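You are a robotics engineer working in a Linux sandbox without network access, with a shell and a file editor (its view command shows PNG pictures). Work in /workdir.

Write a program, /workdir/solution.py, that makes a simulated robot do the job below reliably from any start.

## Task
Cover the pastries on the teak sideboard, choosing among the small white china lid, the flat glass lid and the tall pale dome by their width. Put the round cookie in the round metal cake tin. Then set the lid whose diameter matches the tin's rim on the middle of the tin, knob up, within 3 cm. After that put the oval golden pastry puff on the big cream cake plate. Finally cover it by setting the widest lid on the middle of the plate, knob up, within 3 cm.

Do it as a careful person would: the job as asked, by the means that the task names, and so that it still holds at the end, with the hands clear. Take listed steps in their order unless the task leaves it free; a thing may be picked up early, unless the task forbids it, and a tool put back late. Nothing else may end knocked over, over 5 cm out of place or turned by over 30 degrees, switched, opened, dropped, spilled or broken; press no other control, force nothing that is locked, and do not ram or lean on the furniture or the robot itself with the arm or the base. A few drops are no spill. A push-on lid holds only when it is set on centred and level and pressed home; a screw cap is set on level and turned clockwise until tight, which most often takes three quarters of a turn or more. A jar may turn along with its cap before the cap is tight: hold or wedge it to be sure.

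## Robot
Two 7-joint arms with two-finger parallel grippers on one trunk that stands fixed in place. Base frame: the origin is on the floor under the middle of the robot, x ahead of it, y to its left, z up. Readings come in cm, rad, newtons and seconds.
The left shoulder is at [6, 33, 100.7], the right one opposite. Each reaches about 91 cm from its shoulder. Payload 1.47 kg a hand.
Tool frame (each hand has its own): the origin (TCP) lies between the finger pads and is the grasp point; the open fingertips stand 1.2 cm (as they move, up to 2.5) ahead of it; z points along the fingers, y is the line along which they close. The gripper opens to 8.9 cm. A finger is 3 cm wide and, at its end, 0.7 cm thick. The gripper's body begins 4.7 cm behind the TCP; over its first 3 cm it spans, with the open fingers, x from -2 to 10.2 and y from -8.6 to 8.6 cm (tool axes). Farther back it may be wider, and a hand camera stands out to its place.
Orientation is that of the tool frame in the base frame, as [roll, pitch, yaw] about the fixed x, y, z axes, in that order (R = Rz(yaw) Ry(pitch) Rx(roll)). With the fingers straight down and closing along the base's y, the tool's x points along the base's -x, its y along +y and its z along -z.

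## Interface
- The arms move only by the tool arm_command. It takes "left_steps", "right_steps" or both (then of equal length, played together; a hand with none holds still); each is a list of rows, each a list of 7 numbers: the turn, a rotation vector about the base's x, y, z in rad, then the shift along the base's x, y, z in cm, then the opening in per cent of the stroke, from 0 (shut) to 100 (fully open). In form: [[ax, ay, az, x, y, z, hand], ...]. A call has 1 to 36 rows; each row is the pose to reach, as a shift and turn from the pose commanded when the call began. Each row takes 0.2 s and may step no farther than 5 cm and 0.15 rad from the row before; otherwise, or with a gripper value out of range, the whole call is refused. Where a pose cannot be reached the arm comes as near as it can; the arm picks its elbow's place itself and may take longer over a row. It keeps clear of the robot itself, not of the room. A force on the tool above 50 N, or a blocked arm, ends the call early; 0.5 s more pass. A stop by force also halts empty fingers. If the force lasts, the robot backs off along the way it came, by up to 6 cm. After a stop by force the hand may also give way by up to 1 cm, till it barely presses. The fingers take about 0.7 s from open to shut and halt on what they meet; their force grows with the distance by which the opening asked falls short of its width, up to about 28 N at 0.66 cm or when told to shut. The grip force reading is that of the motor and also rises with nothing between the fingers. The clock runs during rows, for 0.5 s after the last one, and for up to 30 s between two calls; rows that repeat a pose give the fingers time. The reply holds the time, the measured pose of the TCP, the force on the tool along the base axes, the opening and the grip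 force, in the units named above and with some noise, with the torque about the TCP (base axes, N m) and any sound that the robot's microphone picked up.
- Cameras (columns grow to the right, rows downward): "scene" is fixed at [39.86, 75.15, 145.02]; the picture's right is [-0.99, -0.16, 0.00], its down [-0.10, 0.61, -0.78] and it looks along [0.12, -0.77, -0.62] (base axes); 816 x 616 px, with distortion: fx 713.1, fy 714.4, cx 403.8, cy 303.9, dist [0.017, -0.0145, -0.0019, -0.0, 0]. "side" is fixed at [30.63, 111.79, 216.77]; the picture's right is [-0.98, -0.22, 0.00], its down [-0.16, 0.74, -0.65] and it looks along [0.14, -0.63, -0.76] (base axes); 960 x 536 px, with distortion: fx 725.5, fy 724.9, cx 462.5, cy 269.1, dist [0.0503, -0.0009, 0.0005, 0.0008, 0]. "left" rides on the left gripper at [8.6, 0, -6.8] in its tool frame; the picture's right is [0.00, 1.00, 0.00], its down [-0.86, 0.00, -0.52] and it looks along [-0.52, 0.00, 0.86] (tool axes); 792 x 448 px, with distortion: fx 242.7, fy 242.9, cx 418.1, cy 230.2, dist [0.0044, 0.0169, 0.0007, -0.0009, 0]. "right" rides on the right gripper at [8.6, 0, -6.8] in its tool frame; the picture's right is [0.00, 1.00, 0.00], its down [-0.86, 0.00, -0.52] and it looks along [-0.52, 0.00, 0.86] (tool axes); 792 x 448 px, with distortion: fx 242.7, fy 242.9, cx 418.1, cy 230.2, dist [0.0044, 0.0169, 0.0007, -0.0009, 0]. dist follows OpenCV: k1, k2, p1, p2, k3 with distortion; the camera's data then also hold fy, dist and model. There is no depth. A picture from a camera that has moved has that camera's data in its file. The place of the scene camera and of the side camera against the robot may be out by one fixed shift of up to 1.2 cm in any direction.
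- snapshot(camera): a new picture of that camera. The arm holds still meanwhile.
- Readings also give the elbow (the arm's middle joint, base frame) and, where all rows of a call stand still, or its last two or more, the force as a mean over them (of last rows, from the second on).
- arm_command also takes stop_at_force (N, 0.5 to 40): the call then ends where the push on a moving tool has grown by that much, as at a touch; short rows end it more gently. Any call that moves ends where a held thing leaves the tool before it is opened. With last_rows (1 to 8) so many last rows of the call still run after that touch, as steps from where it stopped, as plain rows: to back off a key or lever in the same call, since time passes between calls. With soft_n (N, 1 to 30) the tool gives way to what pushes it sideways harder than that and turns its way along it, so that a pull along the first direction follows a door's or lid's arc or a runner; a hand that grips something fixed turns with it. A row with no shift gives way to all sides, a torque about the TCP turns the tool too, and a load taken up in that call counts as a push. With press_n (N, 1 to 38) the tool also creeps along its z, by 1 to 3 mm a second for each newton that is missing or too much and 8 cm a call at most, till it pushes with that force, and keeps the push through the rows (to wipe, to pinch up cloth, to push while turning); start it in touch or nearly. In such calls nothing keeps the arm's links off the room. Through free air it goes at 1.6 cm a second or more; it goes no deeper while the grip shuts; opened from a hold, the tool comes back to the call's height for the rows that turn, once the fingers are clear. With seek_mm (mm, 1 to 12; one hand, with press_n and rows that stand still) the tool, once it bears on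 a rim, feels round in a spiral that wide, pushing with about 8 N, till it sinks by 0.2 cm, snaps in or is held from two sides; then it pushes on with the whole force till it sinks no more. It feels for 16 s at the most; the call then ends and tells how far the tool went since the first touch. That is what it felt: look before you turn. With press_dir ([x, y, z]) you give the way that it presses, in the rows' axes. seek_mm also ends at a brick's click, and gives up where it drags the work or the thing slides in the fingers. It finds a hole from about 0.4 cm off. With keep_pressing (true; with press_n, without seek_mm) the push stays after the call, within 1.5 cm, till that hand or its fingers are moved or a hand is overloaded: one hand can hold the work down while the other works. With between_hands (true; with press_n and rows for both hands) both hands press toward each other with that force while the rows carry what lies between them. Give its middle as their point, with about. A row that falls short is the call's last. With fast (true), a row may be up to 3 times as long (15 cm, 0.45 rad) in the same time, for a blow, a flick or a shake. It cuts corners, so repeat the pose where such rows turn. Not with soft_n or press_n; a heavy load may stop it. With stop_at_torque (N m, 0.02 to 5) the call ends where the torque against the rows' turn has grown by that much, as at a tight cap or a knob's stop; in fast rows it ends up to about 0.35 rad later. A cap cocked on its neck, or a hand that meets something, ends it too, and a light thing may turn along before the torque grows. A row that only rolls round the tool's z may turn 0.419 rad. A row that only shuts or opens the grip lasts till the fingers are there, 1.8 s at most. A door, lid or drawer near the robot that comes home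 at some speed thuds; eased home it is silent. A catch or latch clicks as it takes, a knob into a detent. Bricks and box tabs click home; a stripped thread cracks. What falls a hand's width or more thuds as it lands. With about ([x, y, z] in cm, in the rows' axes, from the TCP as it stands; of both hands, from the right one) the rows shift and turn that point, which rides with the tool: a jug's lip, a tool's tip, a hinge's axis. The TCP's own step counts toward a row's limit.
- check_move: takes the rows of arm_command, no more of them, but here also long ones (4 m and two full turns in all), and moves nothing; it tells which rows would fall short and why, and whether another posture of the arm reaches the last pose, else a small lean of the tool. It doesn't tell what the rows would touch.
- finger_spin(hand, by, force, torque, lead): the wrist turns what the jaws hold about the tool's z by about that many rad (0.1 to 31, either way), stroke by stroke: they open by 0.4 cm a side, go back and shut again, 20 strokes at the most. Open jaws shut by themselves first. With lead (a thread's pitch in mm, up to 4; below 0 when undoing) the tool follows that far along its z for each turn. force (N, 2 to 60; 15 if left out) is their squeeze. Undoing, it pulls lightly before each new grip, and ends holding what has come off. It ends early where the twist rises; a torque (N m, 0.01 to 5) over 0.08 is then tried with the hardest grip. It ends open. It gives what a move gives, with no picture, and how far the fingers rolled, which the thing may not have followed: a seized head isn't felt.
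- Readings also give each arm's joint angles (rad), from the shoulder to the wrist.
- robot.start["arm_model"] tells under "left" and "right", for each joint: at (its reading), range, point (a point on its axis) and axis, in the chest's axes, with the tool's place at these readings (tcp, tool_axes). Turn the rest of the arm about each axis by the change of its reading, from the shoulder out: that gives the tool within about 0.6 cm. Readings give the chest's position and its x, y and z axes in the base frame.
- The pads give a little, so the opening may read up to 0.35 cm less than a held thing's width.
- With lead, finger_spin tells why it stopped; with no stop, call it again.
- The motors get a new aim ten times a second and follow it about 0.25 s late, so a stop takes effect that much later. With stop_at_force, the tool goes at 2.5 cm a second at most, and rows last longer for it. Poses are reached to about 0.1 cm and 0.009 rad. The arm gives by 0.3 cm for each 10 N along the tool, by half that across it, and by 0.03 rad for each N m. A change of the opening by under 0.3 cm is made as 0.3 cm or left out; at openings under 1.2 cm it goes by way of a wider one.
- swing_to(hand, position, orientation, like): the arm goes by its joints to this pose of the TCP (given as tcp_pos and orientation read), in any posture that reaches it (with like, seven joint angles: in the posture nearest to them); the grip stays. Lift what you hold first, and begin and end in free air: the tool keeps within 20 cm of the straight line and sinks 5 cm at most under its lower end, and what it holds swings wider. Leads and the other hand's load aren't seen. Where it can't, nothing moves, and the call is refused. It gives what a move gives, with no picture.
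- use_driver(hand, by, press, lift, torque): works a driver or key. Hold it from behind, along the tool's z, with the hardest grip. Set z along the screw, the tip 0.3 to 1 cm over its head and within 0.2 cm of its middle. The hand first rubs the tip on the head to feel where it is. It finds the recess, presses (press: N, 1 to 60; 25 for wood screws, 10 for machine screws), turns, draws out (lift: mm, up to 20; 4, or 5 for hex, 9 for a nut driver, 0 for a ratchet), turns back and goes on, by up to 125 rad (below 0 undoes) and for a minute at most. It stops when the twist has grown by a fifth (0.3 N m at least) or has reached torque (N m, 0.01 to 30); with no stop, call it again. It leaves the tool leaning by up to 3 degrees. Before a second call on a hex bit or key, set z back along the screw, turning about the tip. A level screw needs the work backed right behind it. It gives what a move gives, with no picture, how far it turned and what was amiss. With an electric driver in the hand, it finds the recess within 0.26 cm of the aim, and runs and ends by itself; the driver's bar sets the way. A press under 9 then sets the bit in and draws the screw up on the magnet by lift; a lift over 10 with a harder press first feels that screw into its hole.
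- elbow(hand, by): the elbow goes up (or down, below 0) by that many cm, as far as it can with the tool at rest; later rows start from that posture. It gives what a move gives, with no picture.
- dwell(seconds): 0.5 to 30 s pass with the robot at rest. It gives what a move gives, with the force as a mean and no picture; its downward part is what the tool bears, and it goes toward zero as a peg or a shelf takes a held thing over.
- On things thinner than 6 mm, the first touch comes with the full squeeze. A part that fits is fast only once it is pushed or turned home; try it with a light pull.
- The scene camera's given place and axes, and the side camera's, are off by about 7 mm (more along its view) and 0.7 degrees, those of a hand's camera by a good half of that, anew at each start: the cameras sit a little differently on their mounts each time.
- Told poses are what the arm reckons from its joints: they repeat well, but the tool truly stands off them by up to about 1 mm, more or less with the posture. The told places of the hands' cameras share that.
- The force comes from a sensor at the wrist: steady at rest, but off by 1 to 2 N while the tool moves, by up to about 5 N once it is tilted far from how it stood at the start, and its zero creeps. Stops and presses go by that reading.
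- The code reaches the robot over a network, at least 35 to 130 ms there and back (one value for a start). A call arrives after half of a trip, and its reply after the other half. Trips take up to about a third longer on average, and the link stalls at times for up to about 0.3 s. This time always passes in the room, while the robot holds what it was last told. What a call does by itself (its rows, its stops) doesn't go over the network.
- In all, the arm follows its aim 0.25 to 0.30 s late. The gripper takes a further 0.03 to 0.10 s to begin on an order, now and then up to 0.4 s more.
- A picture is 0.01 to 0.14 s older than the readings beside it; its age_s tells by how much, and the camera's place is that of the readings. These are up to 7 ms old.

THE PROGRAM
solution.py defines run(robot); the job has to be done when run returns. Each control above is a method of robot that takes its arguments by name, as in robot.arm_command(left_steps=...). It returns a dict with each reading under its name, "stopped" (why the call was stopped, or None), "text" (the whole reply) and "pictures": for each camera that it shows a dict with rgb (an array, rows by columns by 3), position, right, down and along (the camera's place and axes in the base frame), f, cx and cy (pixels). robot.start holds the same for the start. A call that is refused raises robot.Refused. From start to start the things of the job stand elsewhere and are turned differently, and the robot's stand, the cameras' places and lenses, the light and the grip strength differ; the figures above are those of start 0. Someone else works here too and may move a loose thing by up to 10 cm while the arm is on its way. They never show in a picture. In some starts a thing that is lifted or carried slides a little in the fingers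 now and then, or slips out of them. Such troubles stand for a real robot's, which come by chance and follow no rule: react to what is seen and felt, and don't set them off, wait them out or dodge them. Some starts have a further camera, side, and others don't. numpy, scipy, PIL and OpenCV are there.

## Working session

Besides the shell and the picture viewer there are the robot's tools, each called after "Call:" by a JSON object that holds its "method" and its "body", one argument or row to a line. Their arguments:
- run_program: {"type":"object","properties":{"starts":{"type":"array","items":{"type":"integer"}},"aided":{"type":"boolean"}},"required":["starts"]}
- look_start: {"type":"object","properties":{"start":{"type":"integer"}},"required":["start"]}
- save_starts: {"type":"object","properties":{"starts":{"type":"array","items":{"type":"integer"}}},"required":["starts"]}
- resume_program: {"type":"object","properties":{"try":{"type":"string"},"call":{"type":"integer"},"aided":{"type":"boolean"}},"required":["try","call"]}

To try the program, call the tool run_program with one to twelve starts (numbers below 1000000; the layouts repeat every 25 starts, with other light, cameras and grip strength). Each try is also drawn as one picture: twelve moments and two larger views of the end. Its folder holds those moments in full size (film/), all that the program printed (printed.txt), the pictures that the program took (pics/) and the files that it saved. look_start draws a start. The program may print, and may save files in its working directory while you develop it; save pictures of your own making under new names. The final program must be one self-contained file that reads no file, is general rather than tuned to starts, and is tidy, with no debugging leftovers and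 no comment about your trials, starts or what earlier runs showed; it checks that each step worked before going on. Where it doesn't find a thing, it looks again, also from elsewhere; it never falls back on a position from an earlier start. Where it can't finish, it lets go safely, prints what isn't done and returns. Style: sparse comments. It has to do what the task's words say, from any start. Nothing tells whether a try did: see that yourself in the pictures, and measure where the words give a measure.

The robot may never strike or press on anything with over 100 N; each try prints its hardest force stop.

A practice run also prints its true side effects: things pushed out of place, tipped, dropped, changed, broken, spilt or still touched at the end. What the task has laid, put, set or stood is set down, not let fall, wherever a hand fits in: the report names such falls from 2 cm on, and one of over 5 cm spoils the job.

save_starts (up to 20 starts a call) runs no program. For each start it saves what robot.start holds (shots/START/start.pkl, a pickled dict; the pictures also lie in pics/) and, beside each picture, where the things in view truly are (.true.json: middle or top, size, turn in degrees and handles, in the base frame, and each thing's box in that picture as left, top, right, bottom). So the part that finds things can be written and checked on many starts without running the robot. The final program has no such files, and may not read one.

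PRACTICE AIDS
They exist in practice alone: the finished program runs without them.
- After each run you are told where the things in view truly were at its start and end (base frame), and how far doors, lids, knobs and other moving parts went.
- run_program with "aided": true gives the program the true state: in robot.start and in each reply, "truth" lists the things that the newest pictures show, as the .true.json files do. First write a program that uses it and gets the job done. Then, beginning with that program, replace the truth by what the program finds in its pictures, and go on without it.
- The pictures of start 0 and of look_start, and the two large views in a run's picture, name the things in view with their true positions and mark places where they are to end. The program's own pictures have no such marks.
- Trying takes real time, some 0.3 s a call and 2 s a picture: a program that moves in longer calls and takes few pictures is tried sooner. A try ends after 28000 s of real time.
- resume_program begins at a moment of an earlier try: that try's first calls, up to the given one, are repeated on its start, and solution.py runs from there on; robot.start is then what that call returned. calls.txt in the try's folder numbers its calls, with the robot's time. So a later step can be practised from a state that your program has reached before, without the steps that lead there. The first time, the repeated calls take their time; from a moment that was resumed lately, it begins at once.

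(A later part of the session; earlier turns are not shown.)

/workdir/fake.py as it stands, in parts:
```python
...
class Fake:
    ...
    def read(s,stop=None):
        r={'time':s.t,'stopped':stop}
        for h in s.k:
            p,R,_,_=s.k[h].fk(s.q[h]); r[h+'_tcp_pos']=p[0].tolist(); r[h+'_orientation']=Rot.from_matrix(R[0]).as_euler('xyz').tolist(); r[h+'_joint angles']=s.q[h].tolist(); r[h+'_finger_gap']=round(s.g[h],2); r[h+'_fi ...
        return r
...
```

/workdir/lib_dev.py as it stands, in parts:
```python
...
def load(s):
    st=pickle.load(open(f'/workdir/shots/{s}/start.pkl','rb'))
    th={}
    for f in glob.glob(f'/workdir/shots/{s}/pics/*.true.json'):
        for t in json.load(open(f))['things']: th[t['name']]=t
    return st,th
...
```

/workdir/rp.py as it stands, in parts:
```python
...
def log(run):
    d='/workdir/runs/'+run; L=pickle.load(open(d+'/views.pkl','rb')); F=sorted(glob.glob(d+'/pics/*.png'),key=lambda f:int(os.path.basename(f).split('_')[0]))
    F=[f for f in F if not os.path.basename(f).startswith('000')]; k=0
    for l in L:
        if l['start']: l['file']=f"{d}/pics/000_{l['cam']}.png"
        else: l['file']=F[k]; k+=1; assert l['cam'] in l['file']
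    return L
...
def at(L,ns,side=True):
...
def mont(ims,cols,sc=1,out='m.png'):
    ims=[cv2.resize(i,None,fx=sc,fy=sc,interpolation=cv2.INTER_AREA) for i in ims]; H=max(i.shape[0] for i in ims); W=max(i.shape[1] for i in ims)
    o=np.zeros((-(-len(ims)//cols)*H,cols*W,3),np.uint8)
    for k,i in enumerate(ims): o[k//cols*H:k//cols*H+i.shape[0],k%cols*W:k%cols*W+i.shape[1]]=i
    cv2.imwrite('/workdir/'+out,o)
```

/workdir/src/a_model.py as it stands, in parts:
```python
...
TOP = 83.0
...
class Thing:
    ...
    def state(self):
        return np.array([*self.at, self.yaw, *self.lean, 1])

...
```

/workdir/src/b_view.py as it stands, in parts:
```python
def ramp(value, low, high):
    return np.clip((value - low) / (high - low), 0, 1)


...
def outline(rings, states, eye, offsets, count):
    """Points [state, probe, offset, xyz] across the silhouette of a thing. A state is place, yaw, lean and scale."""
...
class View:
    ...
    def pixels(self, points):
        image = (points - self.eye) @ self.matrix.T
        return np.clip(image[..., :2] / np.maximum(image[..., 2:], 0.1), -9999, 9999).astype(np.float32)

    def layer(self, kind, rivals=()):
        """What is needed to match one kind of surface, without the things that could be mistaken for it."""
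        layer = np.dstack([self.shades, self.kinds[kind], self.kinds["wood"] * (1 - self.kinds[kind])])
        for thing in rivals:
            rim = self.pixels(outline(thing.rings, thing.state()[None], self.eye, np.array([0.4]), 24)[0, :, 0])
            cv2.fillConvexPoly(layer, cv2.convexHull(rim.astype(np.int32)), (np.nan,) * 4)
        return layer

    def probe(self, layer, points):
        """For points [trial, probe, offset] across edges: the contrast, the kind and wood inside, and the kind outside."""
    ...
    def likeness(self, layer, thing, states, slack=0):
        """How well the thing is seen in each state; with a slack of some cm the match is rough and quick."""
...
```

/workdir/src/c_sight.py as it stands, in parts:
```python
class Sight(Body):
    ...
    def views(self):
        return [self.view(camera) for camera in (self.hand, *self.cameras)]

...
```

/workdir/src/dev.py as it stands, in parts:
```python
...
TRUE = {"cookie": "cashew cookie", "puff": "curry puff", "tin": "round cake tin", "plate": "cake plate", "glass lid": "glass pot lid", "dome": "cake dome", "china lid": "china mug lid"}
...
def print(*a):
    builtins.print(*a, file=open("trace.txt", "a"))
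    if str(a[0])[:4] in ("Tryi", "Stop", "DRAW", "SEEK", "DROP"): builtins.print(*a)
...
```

```bash
cd /workdir; grep -n "DROP puff" -B6 -A42 runs/019_start0/trace.txt | cut -c1-190; python - <<'EOF'
from rp import *
L=log('019_start0'); G=[l for l in L if l['n']>=78]
for l in G[:12]: print(l['n'],l['cam'],l['truth']['curry puff']['centre'],l['truth']['curry puff']['tilt'],l['truth']['round cake tin']['centre'])
mont([cv2.imread(l['file']) for l in G[:3]+G[-3:-2]],2,.8)
EOF
```

```text
74-   FIT puff v1 #53 0.71 (was 0.62) [ 50.25 -23.76  83.  ] yaw 62 lean [0. 0.] moved 0.2 err 0.3 tilt 0 cpu 0.0
75-#54 84.0 l n1 [ 50.09 -23.35  86.09] [ -7. -13.  58.] F[0.2, 0.1, 0.3] gap 3.89 0.0N in row 1 (left hand): the held thing left the tool; the commanded pose is now the measured one 
76-#55 84.8 l n1 [ 50.09 -23.35  86.1 ] [ -7. -13.  58.] F[0.2, 0.4, 0.4] gap 3.61 1.4N  
77-#56 86.3 l n1 [ 50.09 -23.34  86.12] [ -7. -13.  58.] F[0.5, 0.0, 0.3] gap 3.4 8.5N  
78-#57 87.5 l n3 [ 50.11 -23.4   87.19] [ -6. -13.  58.] F[0.0, 0.4, -0.3] gap 3.4 9.2N  
79-#58 89.1 l n5 [ 54.01 -18.53  88.38] [ -7. -14.  58.] F[-0.2, 0.3, 0.2] gap 3.4 8.3N  
80:DROP puff [60.53 13.81 90.94]
81-#60 93.8 l n1 [60.45 14.26 94.11] [ -7. -14.  68.] F[0.4, 0.3, 0.1] gap 3.13 0.0N  
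82-Trying again: the puff slipped out
83-#61 94.8 l n1 [60.45 14.26 94.11] [ -7. -14.  68.] F[0.2, 0.1, 0.2] gap 4.83 0.1N  
84-#62 96.0 l n3 [ 60.34  15.5  103.87] [ -7. -13.  68.] F[0.4, 0.1, -0.1] gap 4.83 0.0N  
85-   FIT puff v3 #65 0.50 (was 0.06) [61.77  8.34 83.3 ] yaw 29 lean [0. 0.] moved 9.5 err 6.8 tilt 12 cpu 0.8
86-   FIT plate v3 #65 1.38 (was 1.34) [63.08 24.73 83.  ] yaw 0 lean [0. 0.] moved 0.1 err 0.3 tilt 0 cpu 0.0
87-PLAN puff left cost 202.7 hd -101 tilt 45 roll 7 swing 31 short 0.1 aside [-1.03 -0.34] span 5.8 skew 50 V [0. 0. 0. 0.] H [6. 6. 6. 6. 1. 2. 2. 2. 2. 2.] cpu 0.38
88-PLAN    binds s9:-0.5@2/b10 s13:-0.4@3/b12 miss 0.01 @ 5 of 18
89-PLAN puff right cost 291.9 hd 201 tilt -37 roll 9 swing 9 short 0.0 aside [2.62 1.43] span 3.9 skew -7 V [0. 0. 0. 0.] H [6. 6. 6. 6. 1. 2. 2. 2. 2. 2.] cpu 0.39
90-PLAN    binds s9:-0.6@1/b20 s10:0.1@1/b10 s13:-0.9@1/b4 s14:0.1@2/b5 miss 0.04 @ 1 of 17
91-PLAN puff left cost 194.7 hd -94 tilt 47 roll -2 swing 11 short 0.0 aside [-0.31  2.03] span 6.1 skew 57 V [0. 0. 0. 0.] H [6. 6. 6. 6. 1. 2. 2. 2. 2. 2.] cpu 1.23
92-PLAN    binds s9:-0.5@3/b10 s13:-0.4@3/b12 miss 0.05 @ 3 of 18
93-PLAN puff right cost 278.1 hd 28 tilt 35 roll -8 swing 1 short 0.0 aside [1.06 0.34] span 3.8 skew -1 V [0. 0. 0. 0.] H [6. 6. 6. 6. 1. 2. 2. 2. 2. 2.] cpu 1.38
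94-PLAN    binds s9:-0.4@3/b10 s10:0.1@2/b0 s13:-0.9@2/b14 s14:0.2@1/b15 miss 0.04 @ 15 of 18
95-CHOSE puff l195!
96-PLAN puff left cost 201.8 hd -90 tilt 47 roll -7 swing 30 short 0.1 aside [-0.44  0.94] span 6.2 skew 61 V [0. 0. 0. 0.] H [6. 6. 6. 6. 7. 7. 7. 2. 2. 2.] cpu 0.38
97-PLAN    binds s9:-0.5@2/b12 s13:-0.4@3/b12 miss 0.05 @ 6 of 18
98-PLAN puff right cost 265.8 hd 28 tilt 18 roll -3 swing 13 short 0.8 aside [0.65 2.7 ] span 3.8 skew -1 V [0. 0. 0. 0.] H [6. 6. 6. 6. 7. 7. 7. 2. 2. 2.] cpu 0.37
99-PLAN    binds s9:-0.3@3/b10 s10:-0.1@2/b0 s13:-0.9@3/b12 s14:0.8@2/b17 miss 0.04 @ 15 of 18
100-PLAN puff left cost 201.9 hd -90 tilt 47 roll -7 swing 27 short 0.0 aside [0.08 1.52] span 6.2 skew 61 V [0. 0. 0. 0.] H [6. 6. 6. 6. 7. 7. 7. 2. 2. 2.] cpu 1.23
101-PLAN    binds s9:-0.5@2/b12 s13:-0.4@3/b12 miss 0.05 @ 9 of 18
102-PLAN puff right cost 265.0 hd 29 tilt 18 roll -3 swing 13 short 0.5 aside [-0.07 -0.28] span 3.8 skew 1 V [0. 0. 0. 0.] H [6. 6. 6. 6. 7. 7. 7. 2. 2. 2.] cpu 1.36
103-PLAN    binds s9:-0.4@3/b10 s10:-0.1@2/b0 s13:-0.9@2/b15 s14:0.8@2/b17 miss 0.04 @ 15 of 18
104-CHOSE puff l202!
105-DRAW puff [61.77  8.34 83.3 ] [73.77  7.32 83.3 ]
106-Trying again: the puff is out of reach
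107-   FIT puff v3 #68 0.62 (was 0.49) [58.3   8.23 83.3 ] yaw 137 lean [0. 0.] moved 3.5 err 6.3 tilt 12 cpu 0.5
108-   FIT plate v3 #68 1.37 (was 1.34) [63.08 24.72 83.  ] yaw 0 lean [0. 0.] moved 0.2 err 0.3 tilt 0 cpu 0.1
109-PLAN puff left cost 207.7 hd -44 tilt 1 roll -6 swing 12 short 0.0 aside [-2.25 -0.72] span 3.8 skew -1 V [0. 0. 0. 0.] H [6. 6. 6. 6. 1. 2. 2. 2. 2. 2.] cpu 0.48
110-PLAN    binds s9:-0.0@2/b13 s10:0.5@2/b1 s13:-0.7@2/b15 miss 0.05 @ 11 of 18
111-PLAN puff right cost 254.9 hd 54 tilt 20 roll -14 swing 19 short 0.5 aside [1.42 1.86] span 6.8 skew -83 V [0. 0. 0. 0.] H [6. 6. 6. 6. 1. 2. 2. 2. 2. 2.] cpu 0.56
112-PLAN    binds s9:0.8@2/b10 s13:-0.8@2/b14 s14:0.4@2/b15 miss 0.05 @ 13 of 18
113-PLAN puff left cost 207.2 hd 138 tilt -1 roll 6 swing -57 short 0.0 aside [0.19 2.68] span 3.8 skew 1 V [0. 0. 0. 0.] H [6. 6. 6. 6. 1. 2. 2. 2. 2. 2.] cpu 1.61
114-PLAN    binds s9:0.1@2/b2 s10:0.4@2/b10 s13:-0.7@2/b4 miss 0.02 @ 17 of 18
115-PLAN puff right cost 253.6 hd 52 tilt 20 roll -14 swing 26 short 0.5 aside [-0.67  0.74] span 6.8 skew -85 V [0. 0. 0. 0.] H [6. 6. 6. 6. 1. 2. 2. 2. 2. 2.] cpu 1.79
116-PLAN    binds s9:0.9@2/b10 s10:1.4@2/b0 s13:-0.8@2/b14 s14:0.3@2/b15 miss 0.05 @ 13 of 18
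117-CHOSE puff l207
118-PLAN puff left cost 220.7 hd -38 tilt 2 roll -5 swing 63 short 0.9 aside [-2.43  3.63] span 3.8 skew 5 V [0. 0. 0. 0.] H [6. 6. 6. 6. 7. 7. 7. 7. 8. 8.] cpu 0.51
119-PLAN    binds s9:0.3@2/b13 s10:0.4@2/b1 s13:-0.7@2/b15 miss 0.03 @ 17 of 18
120-PLAN puff right cost 254.8 hd 52 tilt 20 roll -14 swing -21 short 0.0 aside [-0.86  0.62] span 6.8 skew -85 V [0. 0. 0. 0.] H [6. 6. 6. 6. 7. 7. 7. 7. 8. 8.] cpu 0.54
121-PLAN    binds s9:0.9@2/b10 s10:1.4@2/b0 s13:-0.8@3/b10 s14:0.3@2/b15 miss 0.01 @ 15 of 18
122-PLAN puff left cost 220.6 hd 138 tilt -5 roll 5 swing 17 short 0.1 aside [-1.07  0.36] span 3.8 skew 1 V [0. 0. 0. 0.] H [6. 6. 6. 6. 7. 7. 7. 7. 8. 8.] cpu 1.71
78 left [59.3, 10.8, 90.3] 3 [59.8, 2.7, 86.0]
79 scene [59.3, 10.8, 90.3] 3 [59.8, 2.7, 86.0]
80 side [59.3, 10.8, 90.3] 3 [59.8, 2.7, 86.0]
81 left [59.3, 10.8, 90.3] 3 [59.8, 2.7, 86.0]
82 scene [59.3, 10.8, 90.3] 3 [59.8, 2.7, 86.0]
83 side [59.3, 10.8, 90.3] 3 [59.8, 2.7, 86.0]
84 left [59.3, 10.8, 90.3] 3 [59.8, 2.7, 86.0]
85 scene [59.3, 10.8, 90.3] 3 [59.8, 2.7, 86.0]
86 side [59.3, 10.8, 90.3] 3 [59.8, 2.7, 86.0]
87 left [59.3, 10.8, 90.3] 3 [59.8, 2.7, 86.0]
88 scene [59.3, 10.8, 90.3] 3 [59.8, 2.7, 86.0]
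89 side [59.3, 10.8, 90.3] 3 [59.8, 2.7, 86.0]
```

View /workdir/m.png

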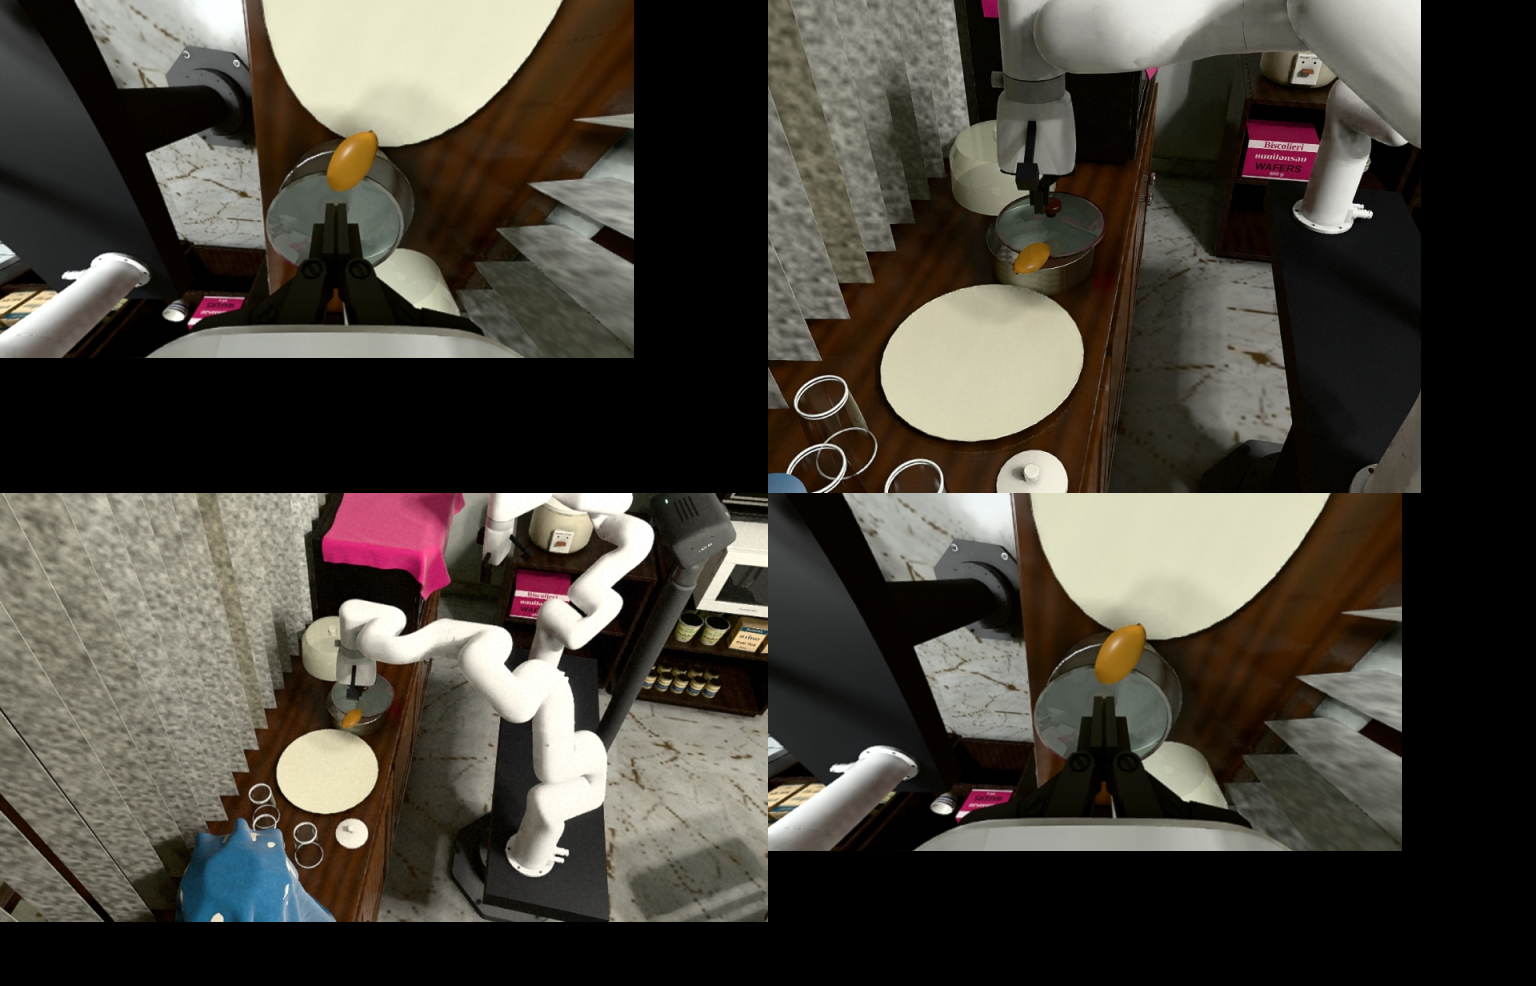

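```bash
cd /workdir; python - <<'EOF'
from rp import *
L=log('019_start0'); last=None
for l in L:
    t=l['truth']; row=[(t[k]['centre'],t[k]['tilt']) for k in ('round cake tin','glass pot lid','curry puff') if k in t]
    if row!=last: print(l['n'],l['cam'],l['held'],row)
    last=row
EOF
sed -n '1,60p' runs/019_start0/trace.txt | grep -v -E "PLAN|v4" | cut -c1-170 | tail -38; grep -A8 "DRAW puff .58.01" runs/019_start0/trace.txt | cut -c1-200
```

```text
0 scene None [([59.0, 0.0, 86.0], 0), ([79.0, 1.0, 85.2], 0), ([50.3, -23.5, 84.3], 0)]
8 left None [([60.2, 2.8, 86.0], 0), ([79.0, 1.0, 85.2], 0), ([50.3, -23.5, 84.3], 0)]
38 left glass lid [([59.8, 2.7, 86.0], 0), ([58.8, 0.0, 92.6], 0), ([50.3, -23.5, 84.3], 0)]
45 left None [([59.8, 2.7, 86.0], 0), ([58.8, -0.1, 91.2], 0), ([50.3, -23.5, 84.3], 0)]
63 left None [([59.8, 2.7, 86.0], 0), ([58.8, -0.1, 91.2], 0), ([59.1, 10.2, 90.5], 12)]
75 left None [([59.8, 2.7, 86.0], 0), ([58.8, -0.1, 91.2], 0), ([59.3, 10.8, 90.3], 3)]
   FIT cookie v1 #6 0.85 (was 0.62) [ 53.01 -13.58  83.  ] yaw 0 lean [0. 0.] moved 0.4 err 0.2 tilt 0 cpu 0.0
   FIT puff v1 #6 0.85 (was 0.58) [ 50.11 -23.76  83.  ] yaw 59 lean [0. 0.] moved 0.3 err 0.3 tilt 0 cpu 0.0
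   FIT tin v1 #6 0.27 (was 0.22) [58.77  0.12 83.  ] yaw 0 lean [0. 0.] moved 0.2 err 0.3 tilt 0 cpu 0.1
   FIT dome v1 #6 0.25 (was 0.22) [ 72.9 -18.8  83. ] yaw 0 lean [0. 0.] moved 0.4 err 0.3 tilt 0 cpu 0.2
#7 22.9 l n3 [ 52.91 -13.57  88.2 ] [ 0.  1. 54.] F[-0.3, -0.1, 0.0] gap 6.49 0.0N  
   FIT cookie v1 #8 0.84 (was 0.78) [ 53.11 -13.67  83.  ] yaw 0 lean [0. 0.] moved 0.1 err 0.1 tilt 0 cpu 0.0
#9 24.9 l n6 [ 53.15 -13.75  86.12] [ 0.  1. 55.] F[-0.1, -0.1, -0.2] gap 6.49 0.1N  
#10 27.3 l n8 [ 53.12 -13.74  84.98] [ 0.  1. 54.] F[-0.2, -0.1, 0.8] gap 6.49 0.2N in row 8 (left hand): the force on the tool changed by as much as was asked; the comma
#11 28.0 l n1 [ 53.08 -13.71  85.12] [ 0.  1. 54.] F[-0.1, 0.3, 0.1] gap 6.49 0.1N  
   FIT cookie v1 #12 0.74 (was 0.72) [ 53.15 -13.66  83.  ] yaw 0 lean [0. 0.] moved 0.0 err 0.1 tilt 0 cpu 0.0
#13 29.2 l n1 [ 53.12 -13.73  85.27] [ 0.  1. 54.] F[0.5, -0.2, 2.3] gap 4.99 0.1N  
#14 30.8 l n1 [ 53.11 -13.73  85.31] [ 0.  1. 54.] F[-1.2, 1.5, 4.4] gap 4.88 5.4N  
#15 31.9 l n3 [ 53.07 -13.66  86.13] [ 0.  1. 54.] F[0.1, 0.2, -0.6] gap 4.88 6.1N  
#16 32.9 l n2 [ 53.06 -13.85  87.47] [-0.  2. 55.] F[0.2, 0.2, 0.0] gap 4.88 5.9N  
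#17 35.7 l n11 [58.8  -0.19 92.68] [ 0.  1. 56.] F[0.1, 0.1, -0.2] gap 4.88 5.9N  
   FIT tin v3 #20 0.28 (was 0.00) [60.06  2.74 83.  ] yaw 0 lean [0. 0.] moved 3.1 err 0.1 tilt 0 cpu 0.3
#21 39.3 l n11 [58.84 -0.15 87.42] [ 0.  1. 56.] F[0.0, 0.2, 0.0] gap 4.88 5.6N  
#22 41.6 l n10 [58.88 -0.2  85.58] [-0.  1. 56.] F[0.0, 0.2, 0.1] gap 4.88 15.3N in row 9 (left hand): the force on the tool changed by as much as was asked; the commande
#23 42.6 l n1 [58.87 -0.19 85.57] [-0.  1. 56.] F[-0.2, 0.3, 0.1] gap 5.96 0.2N  
#24 43.9 l n3 [58.74 -0.21 95.63] [-0.  1. 56.] F[0.2, -0.1, -0.1] gap 5.96 0.0N  
   FIT cookie v3 #27 1.22 (was 1.20) [58.91 -0.27 83.3 ] yaw 2 lean [0. 0.] moved 0.1 err 0.1 tilt 0 cpu 0.3
   FIT tin v3 #27 0.41 (was 0.00) [60.17  2.8  83.  ] yaw 0 lean [0. 0.] moved 3.2 err 0.0 tilt 0 cpu 0.3
CHOSE glass lid l10
#28 48.6 l n12 [74.23  1.54 96.47] [ 0. 46. -8.] F[0.4, -0.1, 0.0] gap 5.96 0.1N  
   FIT glass lid v1 #29 0.74 (was 0.72) [79.  1. 83.] yaw 0 lean [0. 0.] moved 0.1 err 0.0 tilt 0 cpu 0.0
   FIT cookie v1 #29 0.11 (was -0.00) [69.17  9.86 83.  ] yaw 0 lean [0. 0.] moved 14.4 err 14.4 tilt 0 cpu 0.1
   FIT tin v1 #29 0.21 (was 0.05) [60.3   2.81 83.  ] yaw 0 lean [0. 0.] moved 3.2 err 0.1 tilt 0 cpu 0.1
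   FIT plate v1 #29 0.25 (was 0.23) [63.2  24.98 83.  ] yaw 0 lean [0. 0.] moved 0.4 err 0.2 tilt 0 cpu 0.1
   FIT dome v1 #29 0.28 (was 0.15) [ 86.22 -17.36  83.  ] yaw 0 lean [0. 0.] moved 13.6 err 13.6 tilt 0 cpu 0.3
#30 52.6 l n2 [76.91  1.22 90.68] [-0. 46. -7.] F[0.4, -0.4, -0.3] gap 5.96 0.1N  
   FIT glass lid v1 #31 0.72 (was 0.68) [79.07  0.99 83.  ] yaw 0 lean [0. 0.] moved 0.1 err 0.1 tilt 0 cpu 0.0
#32 54.7 l n7 [78.44  1.07 88.29] [-0. 46. -7.] F[0.6, 0.0, -0.5] gap 5.96 0.1N  
   FIT glass lid v1 #33 0.60 (was 0.57) [79.03  1.03 83.  ] yaw 0 lean [0. 0.] moved 0.1 err 0.0 tilt 0 cpu 0.0
#34 56.1 l n1 [78.43  1.07 88.32] [ 0. 46. -8.] F[0.4, 0.0, -0.5] gap 3.56 27.8N  
#35 57.3 l n3 [78.43  1.15 89.34] [-0. 47. -7.] F[0.5, 0.2, -2.8] gap 3.56 27.5N  
#36 61.4 l n14 [70.65 18.99 90.43] [-0. 46. -7.] F[0.2, -0.2, -2.8] gap 3.56 27.5N  
#37 65.0 l n11 [58.24  0.07 95.75] [ 0. 46. -9.] F[0.5, 0.0, -2.6] gap 3.56 27.6N  
   FIT tin v3 #40 0.28 (was 0.00) [59.64  2.82 83.  ] yaw 0 lean [0. 0.] moved 3.0 err 0.2 tilt 0 cpu 0.2
DRAW puff [58.01  8.84 83.3 ] [52.35 10.98 83.3 ]
#72 127.8 l n6 [57.86 10.19 95.32] [ 0.  2. 96.] F[0.0, 0.4, 0.4] gap 0.0 21.6N  
#73 129.7 l n21 [57.95 10.25 93.9 ] [-0.  2. 96.] F[-0.1, 0.6, 1.6] gap 0.0 21.4N in row 6 (left hand): the force on the tool changed by as much as was asked; the commanded pose now li 
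#74 130.8 l n3 [ 57.91  10.18 101.81] [-0.  2. 96.] F[0.2, 0.1, 0.1] gap 0.0 21.8N  
   FIT puff v3 #77 0.65 (was 0.34) [60.2  7.  83.3] yaw 45 lean [0. 0.] moved 2.9 err 7.0 tilt 3 cpu 0.6
   FIT plate v3 #77 1.42 (was 1.38) [63.08 24.69 83.  ] yaw 0 lean [0. 0.] moved 0.2 err 0.3 tilt 0 cpu 0.1
PLAN puff left cost 217.2 hd 39 tilt -6 roll -5 swing 38 short 0.2 aside [1.86 0.87] span 3.8 skew -6 V [0. 0. 0. 0.] H [6. 6. 6. 6. 1. 2. 2. 2. 2. 2.] cpu 0.53
PLAN    binds s9:-0.7@3/b1 s13:-0.7@2/b15 miss 0.05 @ 8 of 18
PLAN puff right cost 303.7 hd -20 tilt 35 roll -4 swing 51 short 0.2 aside [0.46 3.19] span 6.4 skew -64 V [0. 0. 0. 0.] H [6. 6. 6. 6. 1. 2. 2. 2. 2. 2.] cpu 0.60
```

```bash
cd /workdir; python - <<'EOF'
from rp import *
import re
for d in sorted(glob.glob('runs/01[3-9]*')):
    if not os.path.exists(d+'/views.pkl'): continue
    run=d[5:]
    try: L=pickle.load(open(d+'/views.pkl','rb'))
    except Exception as e: print(run,e); continue
    out=[]; first={}
    for l in L:
        for k,t in l['truth'].items():
            if k in TRUE.values():
                c=np.array(t['centre'])
                if k in first and 1<np.linalg.norm(c-first[k]) and abs(c[2]-first[k][2])<.15 and l['held'] is None and np.linalg.norm(c-first[k])<11: out.append(f"{k}@{l['n']}/t{l['reading']['time']:.0f}:{np.linalg.norm(c-first[k]):.1f}")
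                first[k]=c
    print(run,out,'| tin',*re.findall(r'FIT tin (v\d) #\d+ (\S+)',open(d+'/trace.txt').read()).__repr__().replace("'",'').replace('(','').replace(')','').replace(',','').split())
L=log('019_start0'); ims=[]
for ns in ([18,19,20],[25,26,27],[38,39,40]):
    S,V,G=at(L,ns); t=S.by['tin']; s=t.state(); s[:2]=S.truth['round cake tin']['centre'][:2]
    print([v.likeness(v.layer('grey'),t,s[None]) for v in V])
    for l,v in zip(G,V):
        im=cv2.imread(l['file']); c=v.pixels(s[:3]+[0,0,3]).astype(int); r=dict(scene=110,side=60).get(l['cam'],220)
        im=cv2.copyMakeBorder(im,300,300,300,300,cv2.BORDER_CONSTANT); ims.append(cv2.resize(im[c[1]+300-r:c[1]+300+r,c[0]+300-r:c[0]+300+r],(420,420),interpolation=cv2.INTER_CUBIC))
mont(ims,3)
EOF
```

```text
013_start0 [] | tin [v4 0.72 v1 0.64 v1 0.29 v3 0.68 v3 0.45 v3 0.57 v1 0.16 v3 0.21 v3 0.15]
013_start37 [] | tin [v4 0.86 v1 0.69 v1 0.34 v3 0.67 v1 0.31 v3 0.68 v3 0.62 v3 0.76 v1 0.10 v3 0.86 v3 0.21]
014_start10 [] | tin [v4 0.76 v1 0.83 v1 0.17 v3 1.03 v3 0.61 v3 0.65 v1 0.12 v3 0.47 v3 0.25]
014_start29 [] | tin [v4 0.76 v1 0.67 v1 0.23 v3 0.92 v3 0.58 v3 0.61 v1 0.08 v3 0.32 v3 0.32]
014_start35 [] | tin [v4 0.83 v1 0.79 v1 0.17 v3 0.91 v3 0.64 v3 0.69 v1 0.06 v3 0.41 v3 0.32]
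014_start44 [] | tin [v4 0.82 v1 0.73 v1 0.28 v3 0.92 v1 0.27 v3 0.83 v3 0.41 v3 0.50 v1 0.23 v3 0.92 v3 0.11]
014_start46 ['curry puff@67/t94:1.9', 'cake dome@104/t144:3.3'] | tin [v4 0.72 v1 0.77 v1 0.22 v3 0.99 v3 0.59 v3 0.73 v1 0.14 v3 0.21 v3 0.27]
014_start48 ['cashew cookie@13/t27:6.1', 'cashew cookie@15/t29:3.4'] | tin [v4 1.08 v1 0.73 v1 0.17 v3 1.12 v1 0.16 v3 1.12 v1 0.42 v3 1.03 v3 0.65 v3 0.69 v1 0.07 v3 0.59 v3 0.30]
016_start101 [] | tin [v4 0.87 v1 0.77 v1 0.38 v3 1.07 v3 0.72 v3 0.76 v1 0.11 v3 0.47 v3 0.25]
016_start102 [] | tin [v4 0.63 v1 0.80 v1 0.41 v3 0.89 v3 0.57 v3 0.74 v1 0.11 v3 0.24 v3 0.27]
016_start104 ['curry puff@67/t99:5.7'] | tin [v4 0.76 v1 0.64 v1 0.35 v3 0.80 v3 0.51 v3 0.55 v1 0.11 v3 0.26 v3 0.27]
016_start108 [] | tin [v4 0.75 v1 0.46 v1 0.21 v3 0.85 v3 0.61 v3 0.75 v1 0.13 v3 0.47 v3 0.24]
016_start109 [] | tin [v4 0.76 v1 0.78 v1 0.47 v3 1.03 v3 0.93 v3 1.02 v1 0.13 v3 0.59 v3 0.22]
016_start111 [] | tin [v4 0.39 v1 0.63 v1 0.24 v3 0.62 v3 0.50 v3 0.48 v1 0.17 v3 0.23 v3 0.22]
016_start115 [] | tin [v4 0.53 v1 0.70 v1 0.23 v3 0.59 v3 0.57 v3 0.62 v1 0.12 v3 0.23 v3 0.20]
016_start122 [] | tin [v4 0.69 v1 0.49 v1 0.18 v3 0.74 v3 0.60 v3 0.67 v1 0.12 v3 0.68 v3 0.82 v1 0.52 v3 0.73 v3 0.11]
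018_start0 [] | tin [v4 0.72 v1 0.64 v1 0.27 v3 0.69 v3 0.73 v1 0.39 v3 0.51 v3 0.51 v3 0.64 v1 0.15 v3 0.26 v3 0.62 v1 0.17 v3 0.18 v1 0.12 v3 0.44 v3 0.40]
018_start13 ['curry puff@126/t171:10.0'] | tin [v4 0.64 v1 0.77 v1 0.39 v3 0.71 v3 0.90 v1 0.38 v3 0.72 v3 0.68 v3 0.64 v1 0.14 v3 0.21 v3 0.18 v3 0.27]
018_start22 ['curry puff@116/t172:10.0', 'curry puff@190/t281:2.3'] | tin [v4 0.67 v1 0.59 v1 0.21 v3 0.68 v3 0.83 v1 0.37 v3 0.48 v3 0.49 v3 0.79 v1 0.13 v3 0.21 v3 0.16 v3 0.31]
018_start5 ['curry puff@91/t120:7.0', 'glass pot lid@161/t206:1.8'] | tin [v4 0.87 v1 0.67 v1 0.42 v3 1.05 v3 1.09 v1 0.42 v3 1.01 v3 0.72 v3 0.81 v1 0.11 v3 0.34 v3 0.26]
019_start0 ['round cake tin@8/t23:3.0'] | tin [v4 0.72 v1 0.69 v1 0.27 v3 0.28 v3 0.41 v1 0.21 v3 0.28]
019_start1 ['curry puff@107/t158:2.1'] | tin [v4 1.02 v1 0.77 v1 0.46 v3 0.69 v3 0.74 v1 0.16 v3 0.17]
019_start13 [] | tin [v4 0.64 v1 0.74 v1 0.48 v3 0.71 v3 0.69 v1 0.11 v3 0.13]
019_start3 ['cashew cookie@21/t40:4.7', 'curry puff@98/t148:8.9', 'curry puff@118/t175:4.1'] | tin [v4 0.56 v1 0.59 v1 0.17 v3 0.71 v1 0.24 v3 0.42 v3 0.52 v1 0.16 v3 0.78 v1 0.26 v3 0.19]
[array([0.29], dtype=float32), array([0.2], dtype=float32), array([0.17], dtype=float32)]
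[array([0.39], dtype=float32), array([0.17], dtype=float32), array([0.25], dtype=float32)]
[array([0.35], dtype=float32), array([0.14], dtype=float32), array([0.27], dtype=float32)]
```

View /workdir/m.png

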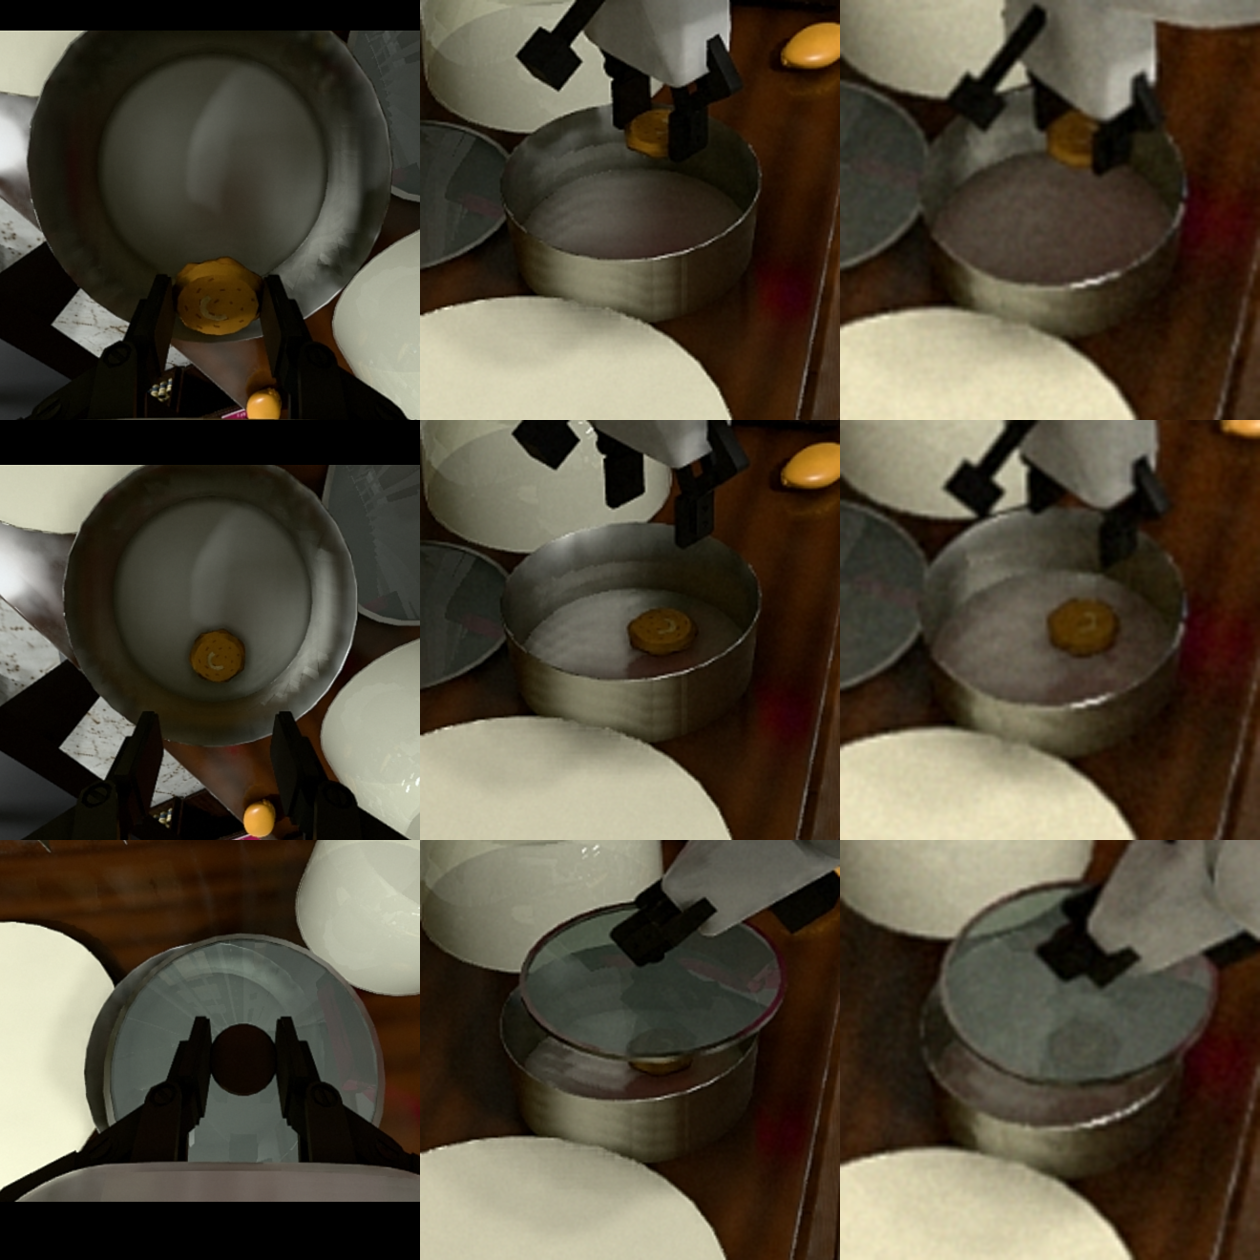

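```bash
cd /workdir; cat > tin1.py <<'EOF'
from rp import *
import re,sys
D=[]
for d in sorted(glob.glob('runs/01[3-9]*')):
    if not os.path.exists(d+'/views.pkl') or '015' in d or '017' in d: continue
    run=d[5:]; L=log(run)
    for nv,n in re.findall(r'FIT tin v(\d) #(\d+)',open(d+'/trace.txt').read()):
        nv,n=int(nv),int(n)
        if n==0: continue
        S,V,G=at(L,range(n-nv+1,n+1)); t=S.by['tin']; true=np.array(S.truth['round cake tin']['centre'][:2])
        rivals=[i for i in S.things if i is not t and not i.lost and not i.floor and (i.colour!='golden' or S.held and i is S.held.thing)]
        g=np.arange(-12,12.1,.25); X,Y=np.meshgrid(g,g); st=np.c_[true+np.c_[X.ravel(),Y.ravel()],np.tile([TOP,0,0,0,1],(X.size,1))]
        F={}
        for l,v in zip(G,V):
            lay=v.layer('grey',rivals); pixel=np.linalg.norm(st[0,:3]-v.eye)/v.focal; sp=max(1.5*pixel,.22)*np.array([1,2.5])
            for name,ring in dict(rim=(0,9.03,5.9),b84=(0,8.35,.2),b86=(0,8.6,.2),b88=(0,8.85,.2)).items():
                c,own,wood,ar=v.probe(lay,outline([ring],st,v.eye,np.r_[-sp,sp],48))
                f=lambda a:np.nan_to_num(a).mean((1,2)).astype(np.float16)
                F[l['cam'],name]=dict(a=f(ramp(c,.1,.6)*own),b=f(ramp(c,.06,.35)*own),c=f(ramp(c,.1,.6)),w=f(wood),v=f(np.isfinite(c)*1.))
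        kind=('lid' if G[0]['held']=='glass lid' else 'ck' if G[0]['held'] else 'free')+str(nv)
        D.append((run,n,kind,F))
pickle.dump(D,open('/tmp/tin.pkl','wb')); print(len(D))
EOF
time python tin1.py
cat > tin2.py <<'EOF'
import pickle,numpy as np
D=pickle.load(open('/tmp/tin.pkl','rb')); g=np.arange(-12,12.1,.25); X,Y=np.meshgrid(g,g); R=np.hypot(X,Y).ravel()
def ev(name,fn,side=True):
    o={}
    for run,n,kind,F in D:
        cams={c for c,_ in F if side or c!='side'}; s=np.array([fn({r:{k:v.astype(float) for k,v in F[c,r].items()} for cc,r in F if cc==c}) for c in cams]); t=(s*abs(s)).sum(0); t=np.sqrt(np.maximum(t,0))
        o.setdefault(kind,[]).append((t[R<.7].max(),t[R>1.5].max()))
    print(f'{name:22}',*(f"{k}: true {np.percentile(np.array(v)[:,0],[0,10,50]).round(2)} false {np.percentile(np.array(v)[:,1],[50,100]).round(2)} lost {sum(a<b for a,b in v)}/{len(v)} |" for k,v in sorted(o.items())))
m=lambda f,k='a':f[k]-.7*f['w']
for side in (1,0):
    ev('rim',lambda f:m(f['rim']),side)
    for b in ('b84','b86','b88'):
        ev('rim+'+b,lambda f:m(f['rim'])+m(f[b]),side)
    ev('rim b+b86 b',lambda f:m(f['rim'],'b')+m(f['b86'],'b'),side)
    ev('rim c+b86 c',lambda f:m(f['rim'],'c')+m(f['b86'],'c'),side)
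EOF
python tin2.py | sed 's/\[//g; s/\]//g; s/  */ /g'
```

```text
Still running in the background as job /tmp/bash_jobs.1000/d454bde26b24 (pid 28046).
```

```bash
cat /tmp/bash_jobs.1000/d454bde26b24/std*
```

```text
real	12m9.091s
user	11m7.823s
sys	1m28.810s
218
rim ck3: true 0.25 0.45 0.65 false 0.2 0.35 lost 0/48 | free1: true 0. 0.09 0.24 false 0.12 0.22 lost 10/85 | free3: true 0.16 0.46 0.67 false 0.17 0.31 lost 0/37 | lid3: true 0.08 0.15 0.23 false 0.09 0.19 lost 0/48 |
rim+b84 ck3: true 0.46 0.5 0.74 false 0.22 0.4 lost 0/48 | free1: true 0. 0. 0.33 false 0.22 0.61 lost 31/85 | free3: true 0. 0.66 0.91 false 0.29 0.49 lost 0/37 | lid3: true 0. 0. 0.15 false 0.17 0.41 lost 23/48 |
rim+b86 ck3: true 0.33 0.41 0.65 false 0.21 0.37 lost 0/48 | free1: true 0. 0. 0.26 false 0.22 0.59 lost 35/85 | free3: true 0. 0.55 0.8 false 0.3 0.41 lost 1/37 | lid3: true 0. 0. 0.1 false 0.16 0.39 lost 24/48 |
rim+b88 ck3: true 0.16 0.32 0.57 false 0.21 0.36 lost 1/48 | free1: true 0. 0. 0.19 false 0.22 0.57 lost 43/85 | free3: true 0. 0.41 0.71 false 0.3 0.4 lost 0/37 | lid3: true 0. 0. 0.01 false 0.17 0.39 lost 27/48 |
rim b+b86 b ck3: true 0.52 0.63 0.88 false 0.41 0.64 lost 0/48 | free1: true 0. 0. 0.37 false 0.31 0.92 lost 37/85 | free3: true 0. 0.75 1.05 false 0.52 0.69 lost 1/37 | lid3: true 0. 0. 0.16 false 0.24 0.56 lost 24/48 |
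rim c+b86 c ck3: true 0.72 0.81 1.13 false 0.45 0.67 lost 0/48 | free1: true 0. 0.05 0.46 false 0.27 0.74 lost 30/85 | free3: true 0.25 1.01 1.2 false 0.52 0.79 lost 0/37 | lid3: true 0. 0.14 0.39 false 0.28 0.76 lost 8/48 |
rim ck3: true 0.22 0.33 0.48 false 0.12 0.21 lost 0/48 | free1: true 0. 0.09 0.24 false 0.12 0.22 lost 10/85 | free3: true 0.16 0.36 0.55 false 0.14 0.2 lost 0/37 | lid3: true 0.08 0.11 0.2 false 0.06 0.18 lost 0/48 |
rim+b84 ck3: true 0.31 0.45 0.63 false 0.18 0.39 lost 0/48 | free1: true 0. 0. 0.33 false 0.22 0.61 lost 31/85 | free3: true 0.11 0.59 0.8 false 0.26 0.45 lost 1/37 | lid3: true 0. 0. 0.13 false 0.14 0.33 lost 27/48 |
rim+b86 ck3: true 0.25 0.34 0.53 false 0.18 0.38 lost 0/48 | free1: true 0. 0. 0.26 false 0.22 0.59 lost 35/85 | free3: true 0.11 0.5 0.69 false 0.26 0.41 lost 1/37 | lid3: true 0. 0. 0.02 false 0.14 0.34 lost 27/48 |
rim+b88 ck3: true 0.14 0.27 0.45 false 0.18 0.39 lost 0/48 | free1: true 0. 0. 0.19 false 0.22 0.57 lost 43/85 | free3: true 0.09 0.38 0.6 false 0.28 0.41 lost 1/37 | lid3: true 0. 0. 0. false 0.14 0.29 lost 25/48 |
rim b+b86 b ck3: true 0.38 0.53 0.73 false 0.34 0.59 lost 1/48 | free1: true 0. 0. 0.37 false 0.31 0.92 lost 37/85 | free3: true 0.14 0.7 0.93 false 0.45 0.63 lost 1/37 | lid3: true 0. 0. 0.12 false 0.19 0.42 lost 28/48 |
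rim c+b86 c ck3: true 0.5 0.67 0.85 false 0.31 0.51 lost 0/48 | free1: true 0. 0.05 0.46 false 0.27 0.74 lost 30/85 | free3: true 0.26 0.77 0.98 false 0.41 0.6 lost 0/37 | lid3: true 0.02 0.09 0.25 false 0.21 0.4 lost 14/48 |
```

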